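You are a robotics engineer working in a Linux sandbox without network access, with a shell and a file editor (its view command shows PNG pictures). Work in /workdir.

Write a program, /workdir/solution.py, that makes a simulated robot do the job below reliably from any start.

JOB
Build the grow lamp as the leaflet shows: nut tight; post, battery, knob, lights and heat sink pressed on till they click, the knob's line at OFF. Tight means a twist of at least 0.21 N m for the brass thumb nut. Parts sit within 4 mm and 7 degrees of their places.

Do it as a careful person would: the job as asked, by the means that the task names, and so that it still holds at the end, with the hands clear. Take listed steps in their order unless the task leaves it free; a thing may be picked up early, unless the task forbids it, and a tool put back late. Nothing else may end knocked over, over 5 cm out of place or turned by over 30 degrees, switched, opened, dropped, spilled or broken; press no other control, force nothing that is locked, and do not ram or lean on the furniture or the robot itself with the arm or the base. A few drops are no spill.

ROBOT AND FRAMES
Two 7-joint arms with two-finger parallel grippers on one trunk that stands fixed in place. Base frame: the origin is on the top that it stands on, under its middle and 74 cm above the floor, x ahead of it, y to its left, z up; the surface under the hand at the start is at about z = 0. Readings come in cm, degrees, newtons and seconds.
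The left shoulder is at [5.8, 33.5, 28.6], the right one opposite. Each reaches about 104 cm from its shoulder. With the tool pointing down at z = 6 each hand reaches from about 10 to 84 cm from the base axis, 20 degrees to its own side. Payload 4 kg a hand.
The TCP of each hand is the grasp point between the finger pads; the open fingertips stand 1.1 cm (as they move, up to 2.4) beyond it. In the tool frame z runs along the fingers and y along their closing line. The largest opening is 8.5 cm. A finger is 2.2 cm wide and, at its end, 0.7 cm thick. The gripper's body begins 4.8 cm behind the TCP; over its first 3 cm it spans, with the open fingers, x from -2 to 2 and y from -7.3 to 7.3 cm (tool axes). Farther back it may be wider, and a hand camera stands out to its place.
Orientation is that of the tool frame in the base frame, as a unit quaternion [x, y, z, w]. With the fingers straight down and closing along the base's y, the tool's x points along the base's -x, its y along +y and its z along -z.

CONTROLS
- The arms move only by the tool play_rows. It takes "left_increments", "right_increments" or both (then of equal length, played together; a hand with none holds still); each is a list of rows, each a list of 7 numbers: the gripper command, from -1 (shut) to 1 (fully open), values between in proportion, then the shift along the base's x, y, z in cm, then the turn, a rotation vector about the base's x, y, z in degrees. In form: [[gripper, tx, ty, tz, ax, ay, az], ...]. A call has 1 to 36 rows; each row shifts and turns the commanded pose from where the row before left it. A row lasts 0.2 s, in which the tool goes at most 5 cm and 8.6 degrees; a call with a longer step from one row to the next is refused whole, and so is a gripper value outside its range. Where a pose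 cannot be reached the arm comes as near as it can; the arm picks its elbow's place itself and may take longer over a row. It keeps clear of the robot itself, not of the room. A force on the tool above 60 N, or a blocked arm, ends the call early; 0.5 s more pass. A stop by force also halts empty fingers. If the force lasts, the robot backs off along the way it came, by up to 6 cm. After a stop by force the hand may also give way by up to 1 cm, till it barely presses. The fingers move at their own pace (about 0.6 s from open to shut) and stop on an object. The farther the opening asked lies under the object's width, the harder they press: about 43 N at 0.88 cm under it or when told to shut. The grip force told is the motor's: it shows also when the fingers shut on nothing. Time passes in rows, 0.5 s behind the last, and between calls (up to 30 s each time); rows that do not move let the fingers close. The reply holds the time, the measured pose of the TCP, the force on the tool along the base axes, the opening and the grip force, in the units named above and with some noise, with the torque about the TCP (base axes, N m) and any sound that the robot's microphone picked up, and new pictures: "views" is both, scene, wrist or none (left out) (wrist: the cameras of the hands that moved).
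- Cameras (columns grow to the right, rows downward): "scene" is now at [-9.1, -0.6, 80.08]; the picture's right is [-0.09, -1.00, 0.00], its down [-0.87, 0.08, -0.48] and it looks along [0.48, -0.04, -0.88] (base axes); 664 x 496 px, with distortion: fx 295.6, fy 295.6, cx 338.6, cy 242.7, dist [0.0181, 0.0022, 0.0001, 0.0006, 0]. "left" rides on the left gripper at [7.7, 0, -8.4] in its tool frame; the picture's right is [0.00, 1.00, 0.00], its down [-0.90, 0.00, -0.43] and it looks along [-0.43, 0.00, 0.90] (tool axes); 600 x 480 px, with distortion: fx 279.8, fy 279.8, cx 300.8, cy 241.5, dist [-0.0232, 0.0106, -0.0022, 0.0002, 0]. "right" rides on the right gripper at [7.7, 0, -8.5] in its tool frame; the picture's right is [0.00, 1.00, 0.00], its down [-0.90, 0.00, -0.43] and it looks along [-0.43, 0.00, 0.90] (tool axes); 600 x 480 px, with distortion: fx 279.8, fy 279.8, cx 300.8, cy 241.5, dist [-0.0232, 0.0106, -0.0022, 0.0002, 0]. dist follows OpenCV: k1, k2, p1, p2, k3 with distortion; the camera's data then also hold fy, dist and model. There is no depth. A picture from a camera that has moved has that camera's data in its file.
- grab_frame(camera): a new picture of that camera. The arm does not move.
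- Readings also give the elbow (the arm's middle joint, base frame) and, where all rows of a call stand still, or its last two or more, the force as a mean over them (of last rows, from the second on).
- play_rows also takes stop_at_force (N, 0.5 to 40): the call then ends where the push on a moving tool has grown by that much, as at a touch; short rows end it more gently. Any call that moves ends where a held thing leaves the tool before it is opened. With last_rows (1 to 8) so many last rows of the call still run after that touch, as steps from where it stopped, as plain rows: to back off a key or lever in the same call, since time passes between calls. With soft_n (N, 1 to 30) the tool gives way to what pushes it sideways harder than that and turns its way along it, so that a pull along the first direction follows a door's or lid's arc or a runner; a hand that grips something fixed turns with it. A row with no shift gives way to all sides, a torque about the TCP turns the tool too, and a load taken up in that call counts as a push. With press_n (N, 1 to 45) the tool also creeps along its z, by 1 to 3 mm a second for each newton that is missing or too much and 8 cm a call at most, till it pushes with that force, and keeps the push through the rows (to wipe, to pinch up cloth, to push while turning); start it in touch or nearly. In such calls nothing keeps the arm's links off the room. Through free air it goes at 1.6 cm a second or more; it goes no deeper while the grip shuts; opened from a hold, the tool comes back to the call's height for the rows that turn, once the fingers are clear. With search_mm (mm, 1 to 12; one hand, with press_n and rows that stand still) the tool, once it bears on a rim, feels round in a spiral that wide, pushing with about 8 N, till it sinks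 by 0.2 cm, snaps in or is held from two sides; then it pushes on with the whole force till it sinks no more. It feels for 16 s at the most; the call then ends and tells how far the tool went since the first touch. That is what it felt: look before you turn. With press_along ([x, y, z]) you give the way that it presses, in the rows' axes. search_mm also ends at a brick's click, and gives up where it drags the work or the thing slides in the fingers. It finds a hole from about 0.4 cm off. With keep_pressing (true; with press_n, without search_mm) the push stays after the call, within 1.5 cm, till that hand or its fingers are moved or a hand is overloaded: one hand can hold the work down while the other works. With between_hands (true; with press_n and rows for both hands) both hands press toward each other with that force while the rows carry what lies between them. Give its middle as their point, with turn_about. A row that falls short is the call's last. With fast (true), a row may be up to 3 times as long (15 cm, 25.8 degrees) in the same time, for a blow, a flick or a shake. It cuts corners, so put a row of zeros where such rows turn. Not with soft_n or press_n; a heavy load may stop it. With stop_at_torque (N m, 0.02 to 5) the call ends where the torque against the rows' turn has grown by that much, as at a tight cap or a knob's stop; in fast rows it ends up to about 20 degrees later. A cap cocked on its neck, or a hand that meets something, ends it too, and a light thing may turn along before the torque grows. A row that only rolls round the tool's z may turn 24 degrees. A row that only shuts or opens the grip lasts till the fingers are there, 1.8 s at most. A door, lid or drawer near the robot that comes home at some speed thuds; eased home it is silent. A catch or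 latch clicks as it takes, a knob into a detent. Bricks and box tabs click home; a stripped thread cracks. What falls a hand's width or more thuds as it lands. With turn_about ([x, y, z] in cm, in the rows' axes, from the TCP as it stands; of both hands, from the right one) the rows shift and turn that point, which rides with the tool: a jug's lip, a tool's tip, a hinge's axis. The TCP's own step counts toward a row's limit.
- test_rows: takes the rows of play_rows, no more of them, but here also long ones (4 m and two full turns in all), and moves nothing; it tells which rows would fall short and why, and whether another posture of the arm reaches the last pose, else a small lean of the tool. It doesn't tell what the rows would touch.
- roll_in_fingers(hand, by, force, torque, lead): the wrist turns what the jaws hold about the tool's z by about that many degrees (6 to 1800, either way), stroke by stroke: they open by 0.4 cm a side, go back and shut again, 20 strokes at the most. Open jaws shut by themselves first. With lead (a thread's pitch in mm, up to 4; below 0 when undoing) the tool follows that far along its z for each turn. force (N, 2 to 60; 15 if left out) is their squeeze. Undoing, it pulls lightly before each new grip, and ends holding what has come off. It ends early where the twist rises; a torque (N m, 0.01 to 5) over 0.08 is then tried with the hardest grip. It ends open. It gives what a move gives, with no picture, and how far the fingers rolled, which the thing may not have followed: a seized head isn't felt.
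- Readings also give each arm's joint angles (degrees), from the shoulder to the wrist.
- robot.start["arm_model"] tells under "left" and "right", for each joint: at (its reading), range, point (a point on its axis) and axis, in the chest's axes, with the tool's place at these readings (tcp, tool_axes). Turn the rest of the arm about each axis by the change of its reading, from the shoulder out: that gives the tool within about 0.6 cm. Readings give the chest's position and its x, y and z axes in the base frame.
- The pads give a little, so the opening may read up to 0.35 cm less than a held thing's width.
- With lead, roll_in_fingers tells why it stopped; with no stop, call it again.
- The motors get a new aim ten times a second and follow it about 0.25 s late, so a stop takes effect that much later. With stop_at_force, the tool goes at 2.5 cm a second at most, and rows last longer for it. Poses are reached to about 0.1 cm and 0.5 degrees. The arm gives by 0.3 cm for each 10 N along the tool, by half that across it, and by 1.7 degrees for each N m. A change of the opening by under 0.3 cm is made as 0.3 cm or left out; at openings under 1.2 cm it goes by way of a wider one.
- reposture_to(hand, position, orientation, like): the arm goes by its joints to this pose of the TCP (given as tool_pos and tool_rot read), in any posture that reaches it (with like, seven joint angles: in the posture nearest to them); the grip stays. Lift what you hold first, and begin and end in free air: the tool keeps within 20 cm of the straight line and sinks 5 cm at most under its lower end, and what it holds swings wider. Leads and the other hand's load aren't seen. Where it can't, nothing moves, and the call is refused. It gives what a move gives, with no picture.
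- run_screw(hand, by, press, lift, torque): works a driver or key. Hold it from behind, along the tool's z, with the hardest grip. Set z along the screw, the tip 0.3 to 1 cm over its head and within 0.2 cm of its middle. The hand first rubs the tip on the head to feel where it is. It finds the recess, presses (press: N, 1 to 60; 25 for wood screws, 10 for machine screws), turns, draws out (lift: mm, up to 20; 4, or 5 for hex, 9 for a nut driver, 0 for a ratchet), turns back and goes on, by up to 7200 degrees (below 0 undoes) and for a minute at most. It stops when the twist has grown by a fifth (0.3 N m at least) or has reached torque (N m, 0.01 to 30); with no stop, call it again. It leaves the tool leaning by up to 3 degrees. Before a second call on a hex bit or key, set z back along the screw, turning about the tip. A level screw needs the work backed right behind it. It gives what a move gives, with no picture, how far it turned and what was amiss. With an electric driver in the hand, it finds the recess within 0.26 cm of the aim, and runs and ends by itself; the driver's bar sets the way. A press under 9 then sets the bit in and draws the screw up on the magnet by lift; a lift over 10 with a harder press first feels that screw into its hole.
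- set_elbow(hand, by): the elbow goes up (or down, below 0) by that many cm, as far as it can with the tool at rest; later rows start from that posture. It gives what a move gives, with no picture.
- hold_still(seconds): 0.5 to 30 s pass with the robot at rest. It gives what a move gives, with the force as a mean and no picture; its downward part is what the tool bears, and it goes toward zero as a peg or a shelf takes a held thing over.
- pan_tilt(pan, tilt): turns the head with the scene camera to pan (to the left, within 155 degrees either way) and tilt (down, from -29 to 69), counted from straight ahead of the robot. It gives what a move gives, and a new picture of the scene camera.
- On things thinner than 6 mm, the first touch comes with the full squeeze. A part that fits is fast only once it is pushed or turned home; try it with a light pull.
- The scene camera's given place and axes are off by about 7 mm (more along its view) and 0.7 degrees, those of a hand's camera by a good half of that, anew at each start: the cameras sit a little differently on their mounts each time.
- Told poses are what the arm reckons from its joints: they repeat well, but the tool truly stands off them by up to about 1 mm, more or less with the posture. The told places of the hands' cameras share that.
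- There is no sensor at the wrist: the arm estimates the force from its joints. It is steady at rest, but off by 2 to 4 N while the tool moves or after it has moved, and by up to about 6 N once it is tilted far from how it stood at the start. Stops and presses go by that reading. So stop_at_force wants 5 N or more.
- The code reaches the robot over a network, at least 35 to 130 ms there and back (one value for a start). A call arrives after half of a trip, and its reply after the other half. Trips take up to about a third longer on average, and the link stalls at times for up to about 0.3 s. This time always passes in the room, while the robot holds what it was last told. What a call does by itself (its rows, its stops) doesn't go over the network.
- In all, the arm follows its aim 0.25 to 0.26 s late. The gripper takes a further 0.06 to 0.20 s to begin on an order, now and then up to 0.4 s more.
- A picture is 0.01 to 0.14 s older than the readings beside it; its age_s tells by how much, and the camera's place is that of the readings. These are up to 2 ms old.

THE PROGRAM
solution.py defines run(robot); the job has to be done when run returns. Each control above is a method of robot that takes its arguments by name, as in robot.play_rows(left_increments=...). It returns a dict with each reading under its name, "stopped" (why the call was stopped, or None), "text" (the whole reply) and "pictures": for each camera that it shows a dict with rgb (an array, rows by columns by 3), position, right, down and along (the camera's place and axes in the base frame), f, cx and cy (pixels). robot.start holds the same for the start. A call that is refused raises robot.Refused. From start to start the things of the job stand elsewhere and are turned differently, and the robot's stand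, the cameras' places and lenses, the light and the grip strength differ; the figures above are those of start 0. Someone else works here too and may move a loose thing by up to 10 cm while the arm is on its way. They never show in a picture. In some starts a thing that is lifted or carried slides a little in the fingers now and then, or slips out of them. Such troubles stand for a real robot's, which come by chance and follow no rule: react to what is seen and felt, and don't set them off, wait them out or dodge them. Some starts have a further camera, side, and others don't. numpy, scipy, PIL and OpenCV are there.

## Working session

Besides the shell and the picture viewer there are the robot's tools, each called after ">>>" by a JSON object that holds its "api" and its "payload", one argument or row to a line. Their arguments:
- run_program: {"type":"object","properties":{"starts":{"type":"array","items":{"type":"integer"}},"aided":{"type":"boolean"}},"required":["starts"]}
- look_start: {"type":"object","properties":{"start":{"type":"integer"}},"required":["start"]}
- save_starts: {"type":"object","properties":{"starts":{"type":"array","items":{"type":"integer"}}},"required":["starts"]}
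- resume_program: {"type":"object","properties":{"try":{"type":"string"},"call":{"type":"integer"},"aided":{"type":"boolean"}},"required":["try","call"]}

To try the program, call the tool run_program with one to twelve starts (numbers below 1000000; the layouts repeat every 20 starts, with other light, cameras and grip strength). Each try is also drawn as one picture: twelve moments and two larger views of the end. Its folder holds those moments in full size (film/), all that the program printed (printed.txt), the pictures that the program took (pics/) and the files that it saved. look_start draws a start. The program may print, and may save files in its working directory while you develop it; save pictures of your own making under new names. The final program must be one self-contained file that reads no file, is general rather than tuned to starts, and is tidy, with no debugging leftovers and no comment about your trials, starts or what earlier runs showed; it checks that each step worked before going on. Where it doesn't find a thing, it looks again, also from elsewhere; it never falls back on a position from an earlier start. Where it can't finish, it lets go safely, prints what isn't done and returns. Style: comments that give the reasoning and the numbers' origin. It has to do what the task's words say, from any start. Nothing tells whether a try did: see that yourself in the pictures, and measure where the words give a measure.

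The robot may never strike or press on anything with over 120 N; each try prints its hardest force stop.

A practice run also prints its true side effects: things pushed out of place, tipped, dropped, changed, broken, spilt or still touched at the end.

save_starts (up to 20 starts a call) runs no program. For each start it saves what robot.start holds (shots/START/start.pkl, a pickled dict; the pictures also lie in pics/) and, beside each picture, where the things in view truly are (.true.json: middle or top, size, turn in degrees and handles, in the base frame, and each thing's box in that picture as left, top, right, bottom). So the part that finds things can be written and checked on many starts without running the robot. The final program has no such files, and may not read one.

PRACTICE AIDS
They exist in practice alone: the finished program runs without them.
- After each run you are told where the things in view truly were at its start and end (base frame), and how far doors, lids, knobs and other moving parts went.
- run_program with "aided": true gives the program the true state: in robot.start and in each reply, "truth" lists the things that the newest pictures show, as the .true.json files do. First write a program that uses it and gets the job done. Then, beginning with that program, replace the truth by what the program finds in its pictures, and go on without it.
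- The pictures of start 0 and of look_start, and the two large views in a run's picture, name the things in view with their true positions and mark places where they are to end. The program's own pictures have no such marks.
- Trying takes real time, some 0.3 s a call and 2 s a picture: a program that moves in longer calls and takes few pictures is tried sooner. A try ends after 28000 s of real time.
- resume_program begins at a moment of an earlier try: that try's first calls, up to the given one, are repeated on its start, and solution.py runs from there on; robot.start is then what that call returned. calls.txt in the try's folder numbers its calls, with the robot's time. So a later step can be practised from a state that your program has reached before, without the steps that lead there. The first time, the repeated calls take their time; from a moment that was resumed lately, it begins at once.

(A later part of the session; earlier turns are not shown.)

```bash
cd /workdir && cat src/50_arm.py src/60_scene.py src/70_plan.py
```

```text
# ---------------------------------------------------------------- the arms

UPPER_ARM, FOREARM, HAND = 42.1, 31.45, 30.95       # link lengths in arm_model
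NEAREST, FARTHEST = 25.5, 72.0      # wrist from shoulder, a little inside the elbow's range
OPEN = 8.5
GIVE = 0.05                         # cm by which a pressing arm's order leads it, per newton


class Setback(Exception):
    """A step went wrong in a way that another look and try may mend."""


def yaw_and_lean(R):
    """A tool orientation as a yaw followed by a lean (a level rotation vector)."""
    lean = unit(np.cross(R[:, 2], Z)) * angle_between(-R[:, 2], Z)
    return heading((turn(-lean) @ R @ DOWN)[:, 0]), lean


def apart(A, B, cm, degrees):
    d = offset(A, B)
    return np.linalg.norm(d[:3]) > cm or np.linalg.norm(d[3:]) > degrees


class Arm:
    """One arm with its hand and camera."""

    def __init__(self, robot, side):
        self.robot, self.side, self.reply = robot, side, robot.start
        self.sign = 1 if side == 'right' else -1        # the arms are mirror images
        self.shoulder = np.array([6.0, -33.0 * self.sign, robot.start['chest position'][2]])
        self.told_mount = inverse(self.pose) @ told_camera(robot.start['pictures'][side])
        self.mounts_read = 0
        self.correction = np.eye(4)     # the true camera in the frame of the told one
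        self.order = self.pose          # the commanded pose, to which the rows add
        self.opening = OPEN
        self.held, self.held_width = None, 0.0      # the body in the fingers
        self.clicks = 0

    @property
    def pose(self):
        R = Rotation.from_quat(self.reply[self.side + '_tool_rot']).as_matrix()
        return frame(self.reply[self.side + '_tool_pos'], R)

    @property
    def width(self):
        return self.reply[self.side + '_width']

    @property
    def joints(self):
        return np.array(self.reply[self.side + '_joint angles'])

    @property
    def mount(self):
        return self.told_mount @ self.correction

    def polar(self, T):
        """Bearing, level distance and height of the wrist, from the shoulder."""
        d = T[:3, 3] - HAND * T[:3, 2] - self.shoulder
        return heading(d), math.hypot(d[0], d[1]), d[2]

    def twist(self, T):
        """About where the last joint stands at a pose; it ends at 175 either way."""
        return wrap(180 + self.sign * (yaw_and_lean(T[:3, :3])[0] - self.polar(T)[0]))

    def posture(self, T):
        """The joint angles of a pose with the elbow straight up."""
        bearing, out, up = self.polar(T)
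        span = np.clip(math.hypot(out, up), 12, UPPER_ARM + FOREARM - 0.01)
        bend = math.acos((span ** 2 - UPPER_ARM ** 2 - FOREARM ** 2) / (2 * UPPER_ARM * FOREARM))
        dip = math.atan2(out, up) - math.asin(FOREARM * math.sin(bend) / span)
        M = (turn(bearing * Z) @ turn(math.degrees(dip + bend) * Y)).T @ T[:3, :3]
        roll = wrap(heading(M[:, 2]), 180)
        M = turn(-roll * Z) @ M
        return np.array([self.sign * bearing, math.degrees(dip), 0, math.degrees(bend), -self.sign * roll,
                         heading(M[[2, 0], 2]), wrap(180 - self.sign * heading(M[1, [1, 0]]))])

    def strain(self, T):
        """What a pose costs: nothing in the middle of the joints' ranges, more near
        their ends or with the upper arm plumb, infinite out of reach."""
        _, out, up = self.polar(T)
        span = math.hypot(out, up)
        if not NEAREST <= span <= FARTHEST or out < 12:
            return np.inf
        q = self.posture(T)
        twist = max(abs(self.twist(T)), abs(q[6]))
        if twist > 150 or abs(q[5]) > 108:
            return np.inf
        return (max(0, twist - 120) / 60 + max(0, 8 - q[1]) / 10 + max(0, span - 68) / 6
                + max(0, 28 - span) / 6 + max(0, 20 - abs(q[5])) / 20)

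    def swing(self, A, B, bulge=0.0):
        """Poses from A to B along which the wrist circles the shoulder, bulging out
        midway, and the last joint keeps off its ends."""
        ends = []
        for T in (A, B):
            bearing, out, up = self.polar(T)
            yaw = bearing + self.sign * (self.twist(T) - 180)
            ends.append(np.r_[bearing, out, up, yaw, yaw_and_lean(T[:3, :3])[1]])
        change = np.abs(ends[1] - ends[0])
        steps = max((np.linalg.norm(B[:3, 3] - A[:3, 3]) + abs(bulge)) / 2.5, (change[3] + np.linalg.norm(change[4:])) / 8)
        poses = []
        for share in np.linspace(0, 1, int(steps) + 2):
            bearing, out, up, yaw, *lean = ends[0] + share * (ends[1] - ends[0])
            R = turn(lean) @ aim(yaw)
            wrist = turn(bearing * Z) @ [out + bulge * math.sin(math.pi * share), 0, up]
            poses.append(frame(self.shoulder + wrist + HAND * R[:, 2], R))
        return poses

    def row(self, step=np.zeros(6)):
        return [self.opening / 4.25 - 1, *map(float, step)]

    def take(self, reply):
        self.reply = reply
        self.clicks += any(line.startswith('heard') and 'snap' in line
                           for line in reply['text'].splitlines())
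        return reply

    def play(self, rows, **options):
        return self.take(self.robot.play_rows(**{self.side + '_increments': rows}, **options))

    def move(self, path, step=4.5, **options):
        """Follows the poses.  Gives False if it was stopped or fell short."""
        rows, ends = [], []
        for A, B in zip([self.order] + path, path):
            d = offset(A, B)
            n = int(max(np.linalg.norm(d[:3]) / step, np.linalg.norm(d[3:]) / 8.4)) + 1
            rows += [self.row(d / n)] * n
            ends += [nudged(A, d * (i + 1) / n) for i in range(n)]
        for i in range(0, len(rows), 36):
            stopped = self.play(rows[i:i + 36], **options)['stopped']
            goal = ends[i:i + 36][-1]
            if stopped or apart(goal, self.pose, 1.0, 4):
                self.order = self.pose
                return False
            # The arm ends some 0.3 mm off its order, anew each time; an offset that
            # lasts means that the order was misjudged, as it is after a press.
            self.order = nudged(goal, offset(goal, self.pose) * (1 if apart(goal, self.pose, 0.17, 1) else 0.25))
        return True

    def fingers(self, opening):
        self.opening = min(opening, OPEN)
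        self.play([self.row()])

    def press(self, force, rows=7, **options):
        """Pushes straight down with that force, and stays pushing."""
        stopped = self.play([self.row()] * rows, press_n=force, press_along=[0, 0, -1], **options)['stopped']
        felt = 0 if stopped else np.clip(self.reply[self.side + '_contact_force'][2], 0, force)
        self.order = shifted(self.pose, -GIVE * felt * Z)

    def repose(self):
        """Puts the elbow back up, with the tool ending where it is."""
        self.take(self.robot.reposture_to(
            hand=self.side, position=self.order[:3, 3].tolist(), like=self.posture(self.order).tolist(),
            orientation=Rotation.from_matrix(self.order[:3, :3]).as_quat().tolist()))

    def look(self):
        """A picture at rest.  The camera's place on the hand is averaged over all of
        them, as each reading of the tool is off by some 0.3 mm."""
        self.play([self.row()], views='wrist')
        view = View(self, self.reply)
        self.mounts_read += 1
        reading = inverse(self.pose) @ view.told
        self.told_mount = nudged(self.told_mount, offset(self.told_mount, reading) / self.mounts_read)
        return view


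# ---------------------------------------------------------------- the table and what is on it

TABLE = Body(Shape().prism((40, 0), (200, 200), -10, 0, edges=''), np.eye(4))
TRUNK = Body(Shape().prism(O, 7, 0, 70, edges='').prism((6, 33), 6, 0, 36, edges='')
             .prism((6, -33), 6, 0, 36, edges=''), np.eye(4))


def nearby(a, b, room, way=None):
    """Whether two bodies' bounding spheres come within room, or would along a way."""
    d = middle_of(b) - middle_of(a)
    if way is not None:
        d = d - max(d @ way, 0) * way
    return np.linalg.norm(d) < a.shape.radius + b.shape.radius + room


def skin_near(a, b, room, way=None):
    """The points of a's skin that may matter to b, in b's frame."""
    if a is TABLE:
        return np.zeros((0, 3))
    P = apply(inverse(b.pose) @ a.pose, a.shape.skin)
    d = P - b.shape.middle
    if way is not None:
        d = np.cross(d, way @ b.pose[:3, :3])
    return P[(d * d).sum(1) < (b.shape.radius + room) ** 2]


def crowding(mover, obstacles):
    """A cost that grows as the mover nears things, infinite where it would touch."""
    cost = 0.0
    for other in obstacles:
        if nearby(mover, other, 1.5):
            for a, b in ((mover, other), (other, mover)):
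                P = skin_near(a, b, 1.5)
                gaps = b.shape.gaps(P).min(1, initial=9)
                if gaps.min() < 0.06:
                    return np.inf
                cost += 0.5 * np.exp(-(gaps if b is other else gaps.min()) / 0.4).sum()
    return cost


def way_clear(mover, obstacles, way, margin):
    """How far the mover must go that way to be past all things by the margin."""
    need = 0.0
    for other in obstacles:
        if nearby(mover, other, 2 * margin, way):
            for a, b, w in ((mover, other, way), (other, mover, -way)):
                P = skin_near(a, b, 2 * margin, w)
                need = max(need, b.shape.way_out(P, w @ b.pose[:3, :3], margin).max(initial=0))
    return need


class Scene:
    """Where each thing was last seen, and which parts are on the lamp."""

    def __init__(self):
        self.things, self.built = {}, []

    def others(self, *names):
        return [body for name, body in self.things.items() if name not in names]

    def put(self, name, body):
        """Notes a thing's place.  What is built onto the foot goes along with it."""
        if name == 'foot' and self.built:
            change = body.pose @ inverse(self.things[name].pose)
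            for part in self.built:
                self.things[part] = Body(self.things[part].shape, change @ self.things[part].pose)
        self.things[name] = body

    def ground(self, name, centre, reach):
        """Gives the places where a thing may rest within reach of the centre, by their step."""
        def places(step):
            P = np.mgrid[-reach:reach:step, -reach:reach:step, 0:1].reshape(3, -1).T
            P = P[np.hypot(P[:, 0], P[:, 1]) <= reach] + [centre[0], centre[1], 0]
            P = P[(P[:, 0] > 2) & (P[:, 0] < 72)]
            for other, body in self.things.items():
                q = apply(inverse(body.pose), P)
                if other == name or KINDS[name].shape.radius > 12:
                    continue
                if other == 'leaflet':          # its pictures of the parts must not be taken for them
                    P = P[(q[:, 1] < 0) | (np.abs(q[:, 0]) > 21 + q[:, 1])]
                elif other == 'foot':
                    P[(np.abs(q[:, :2]) < (11.5, 7)).all(1), 2] = DECK
                elif 'tray' in other:
                    P[(np.abs(q[:, :2]) < (12.2, 14.2)).all(1), 2] = TRAY_FLOOR
                else:
                    taken = np.linalg.norm(q - body.shape.middle, axis=1) < body.shape.radius + 1
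                    taken[taken] = body.shape.gaps(q[taken] + 0.5 * body.pose[2, :3]).min(0) < 0.3
                    P = P[~taken]
            return P
        return places

    def seat(self, step):
        """The pose in which a part is to end."""
        foot, carrier = self.things['foot'].pose, self.things[step.on].pose
        if step.part in ('spacer', 'nut'):      # they go on the stud, while the loose head droops on it
            return frame(apply(carrier, (0, 0, 2)) + (step.seat[2] - 2) * Z, foot[:3, :3])
        if step.part == 'head':                 # the square post may stand any of four ways round
            spin = round(offset(carrier, foot)[5] / 90) * 90
            carrier = carrier @ frame(R=turn(spin * Z))
        return carrier @ frame(step.seat)


# ---------------------------------------------------------------- planning

OVERHEAD = 24.0         # shut fingertips clear the finished lamp (18 high) by over 3 cm
STANDOFF = 4.0          # the hand waits this far back from a part to look at it
LEANS = (0, 10, -10, 20, -20, 30, -30, 45, -45, 60, -60, 75, -75, 90, -90, 105, -105, 120, -120, 135, -135,
         150, -150, 165, -165, 180)


@dataclass(eq=False)
class Plan:
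    arm: Arm
    hold: Hold
    grasp: np.ndarray       # the tool in the part's frame
    opening: float
    goal: np.ndarray        # the pose in which the part is to be let go
    cost: float


def hand_at(T, width):
    return Body(gripper(round(min(width, OPEN), 1), True), T)


def backed(T, by):
    return shifted(T, -by * T[:3, 2])


def slant(T):
    return angle_between(T[:3, 2], -Z)


def pose_cost(arm, T, widths, obstacles):
    """What it costs to bring the hand to a pose along its z and to work the fingers there."""
    cost = max(arm.strain(T), arm.strain(backed(T, STANDOFF)), arm.strain(shifted(T, 5 * Z))) + slant(T) / 20
    for width in widths:
        if cost < np.inf:
            cost += crowding(hand_at(T, width), obstacles) / len(widths)
    if cost < np.inf and way_clear(hand_at(T, max(widths)), obstacles, -T[:3, 2], 0) > 0:
        return np.inf
    return cost


def grasp_pose(hold, yaw, lean, depth):
    """The tool in the part's frame, with the fingertips depth past the band's middle."""
    R = aim(yaw, lean)
    return frame(hold.middle + (depth - fingertip(hold.width)) * R[:, 2], R)


def plan_move(arms, part, holds, goal, period, obstacles, leans=LEANS):
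    """The best way to take a part and bring it to the goal, or to any turn of the goal
    about its z by a multiple of period.  None if no arm can do it in one grip."""
    styles = []
    for arm, hold, lean in itertools.product(arms, holds, leans):
        half = (hold.high - hold.low) / 2
        there = slant(goal @ frame(R=aim(0, lean)))
        here = min(slant(part.pose @ frame(R=aim(yaw, lean))) for yaw in hold.yaws)
        for depth in np.arange(half, -0.25, -max(0.15, half / 5)) if max(here, there) < 62 else ():
            cost = hold.cost + 1.3 * (half - depth) / half
            styles.append((cost + (here + there) / 20, cost, arm, hold, lean, depth))
    best = None
    for least, cost, arm, hold, lean, depth in sorted(styles, key=lambda style: style[0]):
        if best and least + 1.0 > best.cost:        # the floor's nearness alone costs about 1
            break
        if crowding(hand_at(part.pose @ grasp_pose(hold, hold.yaws[0], lean, depth), hold.width + 0.7), [part]) == np.inf:
            continue

        @lru_cache(maxsize=None)
        def placing(yaw):
            return pose_cost(arm, goal @ grasp_pose(hold, yaw, lean, depth), (hold.width, hold.width + 1.2), obstacles)

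        for yaw in hold.yaws:
            grasp = grasp_pose(hold, yaw, lean, depth)
            T = part.pose @ grasp
            if slant(T) > 62 or arm.strain(T) == np.inf:
                continue
            spin = min(range(0, 360, period or 15), key=lambda spin: placing((yaw + spin) % 360))
            for room, tight in ((1.8, 0), (0.9, 0.5)):
                total = cost + tight + placing((yaw + spin) % 360)
                if total < (best.cost if best else np.inf):
                    total += pose_cost(arm, T, (hold.width, hold.width + room), obstacles)
                    if total < (best.cost if best else np.inf):
                        best = Plan(arm, hold, grasp, hold.width + room, goal @ frame(R=turn(spin * Z)), total)
    return best


def plan_poke(arms, point, obstacles):
    """An arm, and a pose that sets the lowest edge of its shut fingertips on the point."""
    best = (np.inf, None, None)
    for lean in LEANS[:9]:
        for (rank, arm), yaw in itertools.product(enumerate(arms), range(0, 360, 20)):
            R = aim(yaw, lean)
            T = frame(point - fingertip(0) * R[:, 2] - np.sign(R[2, 0].round(3)) * -0.9 * R[:, 0], R)
            cost = rank + pose_cost(arm, T, (0,), obstacles) + abs(arm.twist(T) - arm.twist(arm.order)) / 300
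            best = min(best, (cost, arm, T), key=lambda option: option[0])
        if best[0] < 2 + abs(lean) / 20:
            break
    return best[1:]


def plan_route(arm, T, obstacles):
    """Poses to T: straight up, over whatever is in the way, and straight down.  A part
    is carried low, and round tall things rather than over them."""
    best = (np.inf, None)
    for bulge in (0, -7, 7, -14, 14) if arm.held else (0,):
        poses = arm.swing(arm.order, T, bulge)
        lifts = []
        for P in poses:
            movers = [hand_at(P, max(arm.width, arm.opening))]
            movers += [Body(arm.held.shape, P @ arm.held.pose)] if arm.held else []
            lifts.append(max(way_clear(mover, obstacles, Z, 1.3 if arm.held else 2.0) for mover in movers))
        # The arm follows a quarter of a second late and cuts corners: so it rises two
        # poses early, sinks as many late, and waits a row at either end.
        heights = np.array([P[2, 3] for P in poses])
        tops = np.where(np.array(lifts) > 0, heights + lifts, 0)
        lifts = np.maximum(maximum_filter(tops, 5, mode='nearest') - heights, 0)
        poses = [shifted(P, lift * Z) for P, lift in zip(poses, lifts)]
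        beyond = sum(not NEAREST - 1 < math.hypot(*arm.polar(P)[1:]) < FARTHEST + 1 for P in poses)
        cost = lifts.mean() + abs(bulge) / 7 + 10 * beyond
        best = min(best, (cost, poses[:1] + poses + poses[-1:] + [T]), key=lambda option: option[0])
        if lifts.max() < 4 and not beyond:
            break
    return best[1]


def plan_view(arm, target, twist):
    """A pose above everything on the table from which the camera has the target in
    the clear half of its picture, with the last joint near twist; and its cost."""
    options = []
    for lean in (0, 10, 20, 30, -10, -20):
        R = aim(heading(target - arm.shoulder) + arm.sign * (twist - 180), lean)
        ray, eye = R @ arm.mount[:3, :3] @ (0, -0.2, 1), R @ arm.mount[:3, 3]
        T = frame(target + ray * (OVERHEAD + eye[2] - target[2]) / ray[2] - eye, R)
        options.append((arm.strain(T) + abs(lean) / 40, T))
    return min(options, key=lambda option: option[0])
```

```bash
cd /workdir && cat src/80_job.py dev/hook.py mk.sh
```

```text
# ---------------------------------------------------------------- the job

SURE = 0.42         # true fits score 0.5 to 0.9, chance fits mostly under 0.35
MIDDLE = np.array([32.0, -4.0, 0.0])        # of the table's part between the arms
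TRAY_OF = {name: 'grey tray' if name in ('head', 'heat sink') or 'light' in name else 'yellow tray' for name in KINDS}


class Builder:
    """Works with one arm at a time while the other waits at the table's side."""

    def __init__(self, robot):
        self.robot, self.scene = robot, Scene()
        self.arms = [Arm(robot, 'right'), Arm(robot, 'left')]
        self.parked = set()

    # ---- moving

    def obstacles(self, arm=None, *but):
        hands = [hand_at(other.order, OPEN) for other in self.arms if arm and other is not arm]
        return self.scene.others(*but) + hands + [TABLE, TRUNK]

    def park(self, arm):
        if arm not in self.parked:
            self.route(arm, frame([38, -57 * arm.sign, OVERHEAD + 3], aim(-150 * arm.sign)))
            self.parked.add(arm)

    def travel(self, arm, T):
        for other in self.arms:
            if other is not arm:
                self.park(other)
        self.parked.discard(arm)
        self.route(arm, T)

    def route(self, arm, T):
        for attempt in range(3):
            if attempt or abs(arm.joints[2]) > 50 and arm.order[2, 3] > OVERHEAD - 1:
                # The elbow has wandered, and a joint may be at its end: mend that high up.
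                arm.move([shifted(arm.order, max(OVERHEAD + 3 - arm.order[2, 3], 0) * Z)])
                self.feel(arm)
                arm.repose()
            if arm.move(plan_route(arm, T, self.obstacles(arm)), 3.0 if arm.held else 4.5):
                return self.feel(arm)
            self.feel(arm)
        raise Setback('the arm did not get there')

    def feel(self, arm):
        """Checks that what the hand holds is still between its fingers."""
        if arm.held and arm.width < arm.held_width - 0.5:
            raise Setback('it slipped out of the fingers')

    # ---- seeing

    def look(self, arm):
        view = arm.look()
        self.note_blockers([view], arm.held)
        return view

    def note_blockers(self, views, held=None):
        for view in views:
            view.blockers = self.scene.others() + ([held] if held else [])

    def look_at(self, arm, target, twists):
        views = []
        for twist in twists:
            cost, T = plan_view(arm, target, twist)
            if cost < np.inf:
                self.travel(arm, T)
                views.append(self.look(arm))
        return views

    def sweep(self, arm, turned=0):
        """Views of the middle of the table from all round, then of the arm's own side."""
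        views = self.look_at(arm, MIDDLE, np.array([-125, -45, 45, 125]) + turned)
        for x, y, twist in ((31, 24, 50), (28, 33, 0), (31, 45, -40)):
            views += self.look_at(arm, np.array([x, -y * arm.sign, 0.0]), [twist + turned])
        return views

    def find(self, name, views, centre, reach, rests=None):
        """Searches the views for a thing, and notes it if it is there."""
        self.note_blockers(views)
        found = search(KINDS[name], views, self.scene.ground(name, centre, reach), rests)
        if found and found[0].score > SURE:
            self.scene.put(name, found[0])
            return True
        return False

    def survey(self):
        """Calibrates both cameras on the foot, and finds everything on the table."""
        views = []
        for turned in (0, 20, -20):
            views += [view for arm in self.arms for view in self.sweep(arm, turned)]
            found = search(KINDS['foot'], views[:4] + views[-7:-3], self.scene.ground('foot', MIDDLE, 26))
            if found and all(calibrate(arm, found[0], [v for v in views if v.arm is arm]) > 0.5 for arm in self.arms):
                self.scene.put('foot', appraise(found[0], views, [0.5, 0.5, 0.02, 0.02, 0.02, 2]))
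                break
        else:
            raise Setback('the foot is nowhere to be seen')
        self.find('yellow tray', views, (32, 27), 20)
        self.find('grey tray', views, (32, -33), 20)
        if not self.find('leaflet', views, (52, -4), 20):
            # Unseen, it is taken to stand as near as the trays leave room for.
            self.scene.put('leaflet', Body(KINDS['leaflet'].shape, frame((46, -4, 0), turn(-90 * Z))))
        # Large parts first, so that no piece of one is taken for a small part.
        for step in sorted(STEPS, key=lambda step: -KINDS[step.part].shape.radius):
            tray = self.scene.things.get(TRAY_OF[step.part])
            if tray and step.part in STANDS and self.find(
                    step.part, views, apply(tray.pose, (*STANDS[step.part], 0)), 1.5, [UPRIGHT]):
                continue
            if not (tray and self.find(step.part, views, middle_of(tray), 24)):
                self.find(step.part, views, MIDDLE, 65)

    def locate(self, name):
        """Finds a thing that isn't where it was: near by first, then all over the table."""
        last = self.scene.things.get(name)
        if last:
            centre = middle_of(last) * [1, 1, 0]
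            arm = min(self.arms, key=lambda arm: plan_view(arm, centre, 0)[0] + 0.5 * (arm in self.parked))
            twists = (-90, 0, 90) if arm.twist(arm.order) < 0 else (90, 0, -90)
            if self.find(name, self.look_at(arm, centre, twists), centre, 22):
                return
        for turned in (10, -20):
            if self.find(name, [view for arm in self.arms for view in self.sweep(arm, turned)], MIDDLE, 65):
                return
        raise Setback(f'the {name} is nowhere to be seen')

    def follow(self, name, views, sigma):
        """Fits a thing anew from where it was.  Gives whether it is there still."""
        body = appraise(self.scene.things[name], views, sigma)
        if body.score > SURE:
            self.scene.put(name, body)
        return body.score > SURE

    def follow_held(self, arm, view):
        """Measures how the part lies in the fingers; it may have slid."""
        self.feel(arm)
        sigma = [0.2, 0.06, 0.2, 1, 5, 3]
        best = appraise(arm.held, [view], sigma)
        if best.score < max(SURE, 0.8 * arm.held.score):
            pivot = frame(Z * (fingertip(arm.width) - 0.5))
            for x, z, tilt in itertools.product((0, -0.5, 0.5), (0, 0.5, 1.0), (0, -15, 15)):
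                T = shifted(pivot @ frame(R=turn(tilt * Y)) @ inverse(pivot) @ arm.held.pose, (x, 0, z))
                best = max(best, appraise(Body(arm.held.shape, T, True), [view], sigma), key=lambda body: body.score)
        if best.score < 0.3:
            raise Setback('it cannot be made out in the fingers')
        arm.held = best
        self.note_blockers([view], best)

    # ---- handling

    def choose(self, step):
        """A plan to seat the part, or to stand it somewhere from where that is easy;
        and whether it is the first of these."""
        part, seat = self.scene.things[step.part], self.scene.seat(step)
        obstacles = self.obstacles(None, step.part)
        leans = (0,) if step.part == 'nut' else LEANS        # the wrist must spin the nut about its axis
        plan = None
        if part.pose[2, 2] > 0.7 or step.part != 'knob':        # a lying knob doesn't show its line
            plan = plan_move(self.arms, part, step.holds, shifted(seat, step.proud * Z), step.period, obstacles, leans)
        if plan and plan.cost < 6:
            return plan, True
        for spot in self.free_spots(step.part)[:3]:
            for rest in (UPRIGHT,) if part.pose[2, 2] > -0.5 else (ON_SIDE,):
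                R = turn(rest)
                goal = frame(spot - R @ part.shape.middle - ((part.shape.corners - part.shape.middle) @ R[2]).min() * Z, R)
                detour = plan_move(self.arms, part, step.holds, goal, 0, obstacles)
                if detour and not (plan and plan.cost < detour.cost + 1):
                    return detour, False
        if plan:
            return plan, True
        raise Setback('no grip reaches it')

    def free_spots(self, name):
        """Places with room all round that both arms reach with the tool upright, nearest first."""
        part = self.scene.things[name]
        radius = np.ptp(part.shape.corners[:, :2], axis=0).max() / 2 + 3
        room = Shape().prism(O, radius, 0.15, 30, edges='')
        spots = [p for p in self.scene.ground(name, MIDDLE, 42)(3.0)
                 if min(arm.strain(frame(p + 3 * Z, aim(180))) for arm in self.arms) < 0.5 and 16 < p[0] < 46
                 and crowding(Body(room, frame(p)), self.obstacles(None, name)) < np.inf and p[2] < DECK]
        return sorted(spots, key=lambda p: np.linalg.norm(p - middle_of(part)))

    def pick(self, name, plan):
        """Takes the part.  Gives False if it wasn't where it had been planned for."""
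        arm, things = plan.arm, self.scene.things
        planned = things[name].pose
        arm.opening = min(plan.opening, OPEN)
        self.travel(arm, backed(planned @ plan.grasp, STANDOFF))
        views = [self.look(arm)]
        sigma = [0.4, 0.4, 0.1, 1, 1, 5]
        if not self.follow(name, views, sigma):
            self.locate(name)
            return False
        if np.linalg.norm(middle_of(things[name]) - apply(planned, things[name].shape.middle)) > 0.6:
            return False
        grasp = plan.grasp if KINDS[name].period else inverse(things[name].pose) @ self.slid(planned, things[name]) @ plan.grasp
        T = things[name].pose @ grasp
        if not arm.move([backed(T, STANDOFF), T], 1.0, stop_at_force=10):
            arm.move([backed(arm.order, 0.2)])
        views.append(self.look(arm))
        there = self.follow(name, views[1:], [0.3, 0.3, 0.1, 0.5, 0.5, 2]) and self.follow(name, views, [0.1, 0.1, 0.1, 1, 1, 2])
        aim_error = apply(inverse(views[1].tool) @ things[name].pose, plan.hold.middle) - apply(inverse(plan.grasp), plan.hold.middle)
        if not there or np.abs(aim_error).max() > 0.45:
            arm.move([backed(arm.order, STANDOFF)], 2.0)
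            raise Setback('it is not between the fingers')
        held = inverse(views[1].tool) @ things[name].pose
        if np.abs(aim_error[:2]).max() > 0.08:
            aim_error[2] = 0
            arm.move([shifted(arm.order, arm.order[:3, :3] @ aim_error)])
            held = shifted(held, -aim_error)
        arm.fingers(0)
        if not -0.4 < arm.width - plan.hold.width < 0.25:
            self.let_go(arm, plan.opening)
            raise Setback('the fingers missed it')
        arm.held = Body(things.pop(name).shape, shifted(held, -apply(held, plan.hold.middle)[1] * Y), True)
        arm.held_width = arm.width
        arm.move([shifted(arm.order, 1.0 * Z)], 1.0)
        return True

    @staticmethod
    def slid(planned, body):
        """The planned pose of a round part, moved to where the part is now seen."""
        axis = np.cross(planned[:3, 2], body.pose[:3, 2])
        return frame(body.pose[:3, 3], turn(np.degrees(axis)) @ planned[:3, :3])

    def let_go(self, arm, opening):
        arm.fingers(opening)
        arm.held = None
        # The first row takes back what a press has left of its push.
        arm.move([arm.pose, backed(arm.pose, 1.0), backed(arm.pose, STANDOFF)], 2.5)

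    def tool_for(self, arm, step, spin):
        """The tool's pose that brings the held part into its seat."""
        goal = self.scene.seat(step)
        if not step.period:         # a round part: the hand keeps its heading
            held = spin @ arm.held.pose
            axis = np.cross(held[:3, 2], goal[:3, 2])
            goal = frame(goal[:3, 3], turn(unit(axis) * angle_between(held[:3, 2], goal[:3, 2])) @ held[:3, :3])
        else:
            turns = [goal @ frame(R=turn(a * Z)) for a in range(0, 360, step.period)]
            goal = min(turns, key=lambda T: np.linalg.norm(offset(spin @ arm.held.pose, T)[3:]))
        return goal @ inverse(arm.held.pose)

    def line_up(self, arm, step, T):
        """Brings the held part over its seat, by pictures that show both.  The first is
        taken from the side, as the part may hide the seat from above."""
        sigma = {'foot': [0.3, 0.3, 0.1, 0.2, 0.2, 1.5], 'post': [0.2, 0.2, 0.1, 0.2, 0.2, 1],
                 'head': [0.2, 0.2, 0.12, 0.7, 0.7, 1]}[step.on]
        hover = (step.entry + 0.9) * Z
        T = self.tool_for(arm, step, T)
        asides = [shifted(T, hover + Z + side * T[:3, 1]) for side in (3.5, -3.5, 0)]
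        self.travel(arm, min(asides, key=lambda P: arm.strain(P) + way_clear(hand_at(P, arm.width), self.obstacles(arm), Z, 1)
                             + 3 * (P is asides[2])))
        views = []
        for n in range(4):
            views.append(self.look(arm))
            self.follow_held(arm, views[-1])
            if not self.follow(step.on, views, sigma):
                raise Setback(f'the {step.on} is not where it was')
            T = self.tool_for(arm, step, T)
            if n and not apart(views[-1].tool @ arm.held.pose, shifted(T, hover) @ arm.held.pose, 0.15, 1.5):
                break
            arm.move([shifted(T, hover + 0.5 * Z), shifted(T, hover)] if n == 0 else [shifted(T, hover)], 1.5)
        return T

    def sink(self, arm, force):
        """Presses down till the tool sinks no more."""
        for _ in range(4):
            z = arm.pose[2, 3]
            arm.press(force)
            if z - arm.pose[2, 3] < 0.25 or arm.reply['stopped']:
                break
        self.feel(arm)

    def insert(self, arm, step, T):
        """Lowers the part into its seat with a light push."""
        for attempt in range(3):
            T = self.line_up(arm, step, T)
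            arm.move([shifted(T, (step.entry + 0.15) * Z)], 1.0)
            self.sink(arm, 8)
            limit = step.proud + min(0.35, max(0.22, (step.entry - step.proud) / 2))
            if arm.pose[2, 3] - T[2, 3] > limit:
                arm.press(12, search_mm=3)
                self.sink(arm, 10)
            if arm.pose[2, 3] - T[2, 3] < limit:
                return
            arm.move([arm.pose, shifted(arm.pose, (step.entry + 1) * Z)], 1.5)
        raise Setback('it does not go in')

    def press_home(self, arm, forces, since):
        for force in forces:
            if arm.clicks == since:
                arm.press(force)
        return arm.clicks > since

    def poke(self, name, first):
        """Presses a part home with the shut fingertips, which can't slide on it as a grip does."""
        body = self.scene.things[name]
        top = apply(body.pose, (0, 0, body.shape.corners[:, 2].max()))
        arm, T = plan_poke(sorted(self.arms, key=lambda arm: arm is not first), top + 0.2 * Z, self.obstacles(None, name))
        if arm is None:
            raise Setback('no finger reaches it')
        arm.opening, since = 0, arm.clicks
        self.travel(arm, shifted(T, 2.5 * Z))
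        arm.move([shifted(T, 0.2 * Z)], 1.0, stop_at_force=10)
        self.sink(arm, 10)
        if not self.press_home(arm, (22, 32, 40, 45), since):
            # The force is read up to 4 N high, and a tight fit takes 45: add some 8 N.
            arm.move([shifted(arm.order, -0.25 * Z)])
        arm.move([arm.pose, shifted(arm.pose, STANDOFF * Z)], 3.0)
        return arm.clicks > since

    def tighten(self, arm):
        """Spins the nut down its 1.25 mm thread.  Asks for 0.35 N m, well over the
        0.21 that count as tight, and well under the 0.6 at which the pads slip."""
        for torque in (0.35,) * 5 + (0.27,) * 2:
            reply = arm.take(self.robot.roll_in_fingers(hand=arm.side, by=1080, force=15, torque=torque, lead=1.25))
            if 'twist' in (reply['stopped'] or ''):
                break
        arm.order, arm.opening = arm.pose, arm.width
        return 'twist' in (reply['stopped'] or '')

    def mount(self, step):
        """One try at a step.  Gives True when the part is on the lamp."""
        name = step.part
        if name not in self.scene.things:
            self.locate(name)
        plan, direct = self.choose(step)
        if not self.pick(name, plan):
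            return False
        arm = plan.arm
        if not direct:
            self.set_down(arm, name, plan.goal)
            return False
        since = arm.clicks
        self.insert(arm, step, plan.goal @ plan.grasp)
        done = not step.clicks
        if step.clicks:
            # Above some 30 N a part slides in the fingers; on the post they bear on its collar.
            forces = (18, 28, 38, 45) if plan.hold.width < 1.5 else (18, 28)
            done = self.press_home(arm, forces if slant(arm.pose) < 25 else (), since)
        self.scene.put(name, Body(arm.held.shape, self.tool_for(arm, step, arm.pose) @ arm.held.pose))
        if name == 'nut':
            arm.held = None
            done = self.tighten(arm)
        self.let_go(arm, plan.hold.width + 1.3)
        if not done and step.clicks:
            done = self.poke(name, arm)
            arm = next(arm for arm in self.arms if arm not in self.parked)
        self.inspect(arm, step)
        if not done:
            raise Setback('it is not fast')
        self.scene.built.append(name)
        return True

    def inspect(self, arm, step):
        """Checks in a picture that the part sits in its seat."""
        view = self.look(arm)
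        before = self.scene.things[step.part].pose
        self.follow(step.on, [view], [0.15, 0.15, 0.1, 2, 2, 1.5] if step.on == 'head' else [0.15, 0.15, 0.1, 0.2, 0.2, 1])
        if not self.follow(step.part, [view], [0.2, 0.2, 0.15, 2, 2, 3]):
            raise Setback('it is not to be seen in its seat')

    def set_down(self, arm, name, goal):
        """Stands the held part at the goal."""
        T = goal @ inverse(arm.held.pose)
        self.travel(arm, shifted(T, 2 * Z))
        self.follow_held(arm, self.look(arm))
        T = goal @ inverse(arm.held.pose)
        arm.move([shifted(T, 1.5 * Z), shifted(T, 0.4 * Z)], 1.0, stop_at_force=8)
        arm.move([shifted(T, -0.3 * Z)], 0.2, stop_at_force=6)
        self.scene.put(name, Body(arm.held.shape, goal))
        self.let_go(arm, arm.width + 1.6)

    def recover(self, name):
        """After a setback: nothing in the hands, and a guess at where the part is."""
        for arm in self.arms:
            if arm.held:
                self.scene.put(name, Body(arm.held.shape, arm.pose @ arm.held.pose))
                spots = self.free_spots(name) if arm.width > arm.held_width - 0.5 else []
                if spots:
                    held = self.scene.things.pop(name).pose
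                    self.set_down(arm, name, frame(spots[0], turn(heading(held[:3, 0]) * Z)))
                else:
                    arm.held = None
                    arm.opening = OPEN
                    arm.move([arm.pose, shifted(arm.pose, 3 * Z)])
                    self.locate(name)

    def build(self):
        self.survey()
        for step in STEPS:
            for _ in range(10):
                try:
                    if self.mount(step):
                        break
                except Setback as setback:
                    print(f'{step.part}: {setback}')
                    self.recover(step.part)
            else:
                raise Setback(f'the {step.part} would not go on')


def run(robot):
    builder = Builder(robot)
    try:
        builder.build()
    except (Setback, robot.Refused) as trouble:
        print(f'Stopped: {trouble}.')
    for arm in builder.arms:
        arm.opening = OPEN
        builder.park(arm)
    missing = [step.part for step in STEPS if step.part not in builder.scene.built]
    print('Not done: ' + ', '.join(missing) if missing else 'The lamp is built.')


# ==== development hook (not part of the final program)
import pickle as _pk, time as _tm, traceback as _tb
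np.set_printoptions(precision=2, suppress=True, linewidth=220)
_F = [None]; _LOG = []; _NAME = {id(k.shape): n for n, k in KINDS.items()}; _ST = {'t': 0, 'truth': {}, 'n': 0, 'stamp': {}}
_TN = {'foot':'lamp foot','saucer':'clay saucer','head':'white lamp head','spacer':'black spacer','battery':'green battery','knob':'timer knob','post':'square lamp post','nut':'brass thumb nut','red light':'red plug-in light','blue light':'blue plug-in light','white light':'white plug-in light','heat sink':'black heat sink','leaflet':'grow lamp leaflet','yellow tray':'yellow lamp tray','grey tray':'grey lamp tray'}
def _w(*a):
    if _F[0]: print(f"[{_ST['n']} {_ST['t']:.0f}]", *a, file=_F[0], flush=True)
def _tr(n):
    t = _ST['truth'].get(_TN[n])
    return f"T{t['centre']} y{t['yaw']:.0f} t{t['tilt']}" + ('' if _ST['stamp'][_TN[n]] == _ST['n'] else '(old)') if t else ''
def _bd(b, T=None):
    T = b.pose if T is None else T
    return f"{apply(T, b.shape.middle)} y{heading(T[:3,0]):.1f} t{angle_between(T[:3,2], Z):.1f} s{b.score:.2f}"
class _Proxy:
    def __init__(s, r): s.r = r; s.start = r.start; s.Refused = r.Refused; _LOG.append(('start', {}, s.pack(r.start)))
    def pack(s, rep):
        rep = dict(rep); rep['pictures'] = {k: {**p, 'rgb': cv2.imencode('.png', p['rgb'], [cv2.IMWRITE_PNG_COMPRESSION, 1])[1]} for k, p in (rep.get('pictures') or {}).items()}
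        return rep
    def __getattr__(s, m):
        def f(**k):
            rep = getattr(s.r, m)(**k); _ST['n'] += 1; _ST['t'] = rep.get('time_s', 0)
            if not getattr(s.r, 'replay', 0): _LOG.append((m, k, s.pack(rep)))
            for t in rep.get('truth') or []: _ST['truth'][t['name']] = t; _ST['stamp'][t['name']] = _ST['n']
            x = [l for l in rep['text'].split('\n') if not l.startswith(('stops so far', 'left_', 'right_', 'chest', 'head pan', 'time_s', 'left joints', 'right joints'))]
            side = k.get('hand') or ('left' if 'left_increments' in k else 'right')
            o = {a: b for a, b in k.items() if a in ('press_n', 'search_mm', 'torque')}
            if x or o or m != 'play_rows': _w('   ', m[:4], side[0], o, ' | '.join(x)[:170], rep[side + '_tool_pos'], 'F', rep[side + '_contact_force'], 'w', rep[side + '_width'])
            return rep
        return f
def _wrap(owner, name, after):
    get = (lambda: globals()[name]) if owner is None else (lambda: getattr(owner, name)); f = get()
    def g(*a, **k):
        try: r = f(*a, **k)
        except Setback as e:
            if not hasattr(e, 'told'): e.told = 1; _w('!! SETBACK in', name, e)
            raise
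        after(r, *a, **k); return r
    globals().__setitem__(name, g) if owner is None else setattr(owner, name, g)
_wrap(None, 'search', lambda r, kind, views, *a: _w('search', _NAME[id(kind.shape)], len(views), ' | '.join(_bd(b) for b in r[:2]), _tr(_NAME[id(kind.shape)])))
_wrap(None, 'calibrate', lambda r, arm, *a: _w('calib', arm.side, f'{r:.2f}', offset(np.eye(4), arm.correction)))
_last = [None]
_wrap(None, 'appraise', lambda r, *a: _last.__setitem__(0, r))
_wrap(Builder, 'follow', lambda r, s, name, views, sig: _w('  follow', name, len(views), 'ok' if r else 'FAIL', _bd(_last[0]), _tr(name)))
_wrap(Builder, 'follow_held', lambda r, s, arm, v: _w('  held', _bd(arm.held, v.place(arm.held)), 'tool', apply(arm.held.pose, arm.held.shape.middle), _tr(_NAME[id(arm.held.shape)])))
_wrap(Builder, 'choose', lambda r, s, st: _w('== PLAN', st.part, r[0].arm.side, 'direct' if r[1] else 'DETOUR', f'cost {r[0].cost:.1f} slant {slant(s.scene.things[st.part].pose@r[0].grasp):.0f} open {r[0].opening:.1f}'))
_wrap(Builder, 'line_up', lambda r, s, arm, st, T: _w('  lined', r[:3, 3]))
_wrap(Builder, 'mount', lambda r, s, st: _w('DONE' if r else 'again', st.part, _tr(st.part), f'cpu {_tm.process_time():.0f}'))
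_wrap(Arm, 'move', lambda r, arm, path, *a, **k: r or _w('  MOVE ENDED', path[-1][:3, 3], arm.pose[:3, 3], arm.joints))
for _n in ('pick', 'insert', 'poke', 'route', 'locate', 'inspect', 'set_down', 'survey'): _wrap(Builder, _n, lambda *a, **k: None)
_run = run
def run(robot):
    _F[0] = open('log.txt', 'w')
    try: _run(_Proxy(robot))
    except Exception: _w(_tb.format_exc()); print('CRASH', _tb.format_exc()[-500:])
    finally:
        if not getattr(robot, 'replay', 0): _pk.dump(_LOG, open('log.pkl', 'wb'))
#!/bin/sh
cd /workdir; if [ "$1" = final ]; then cat src/*.py > solution.py; else cat src/*.py dev/hook.py $1 > solution.py; fi; python3 -m py_compile solution.py
```

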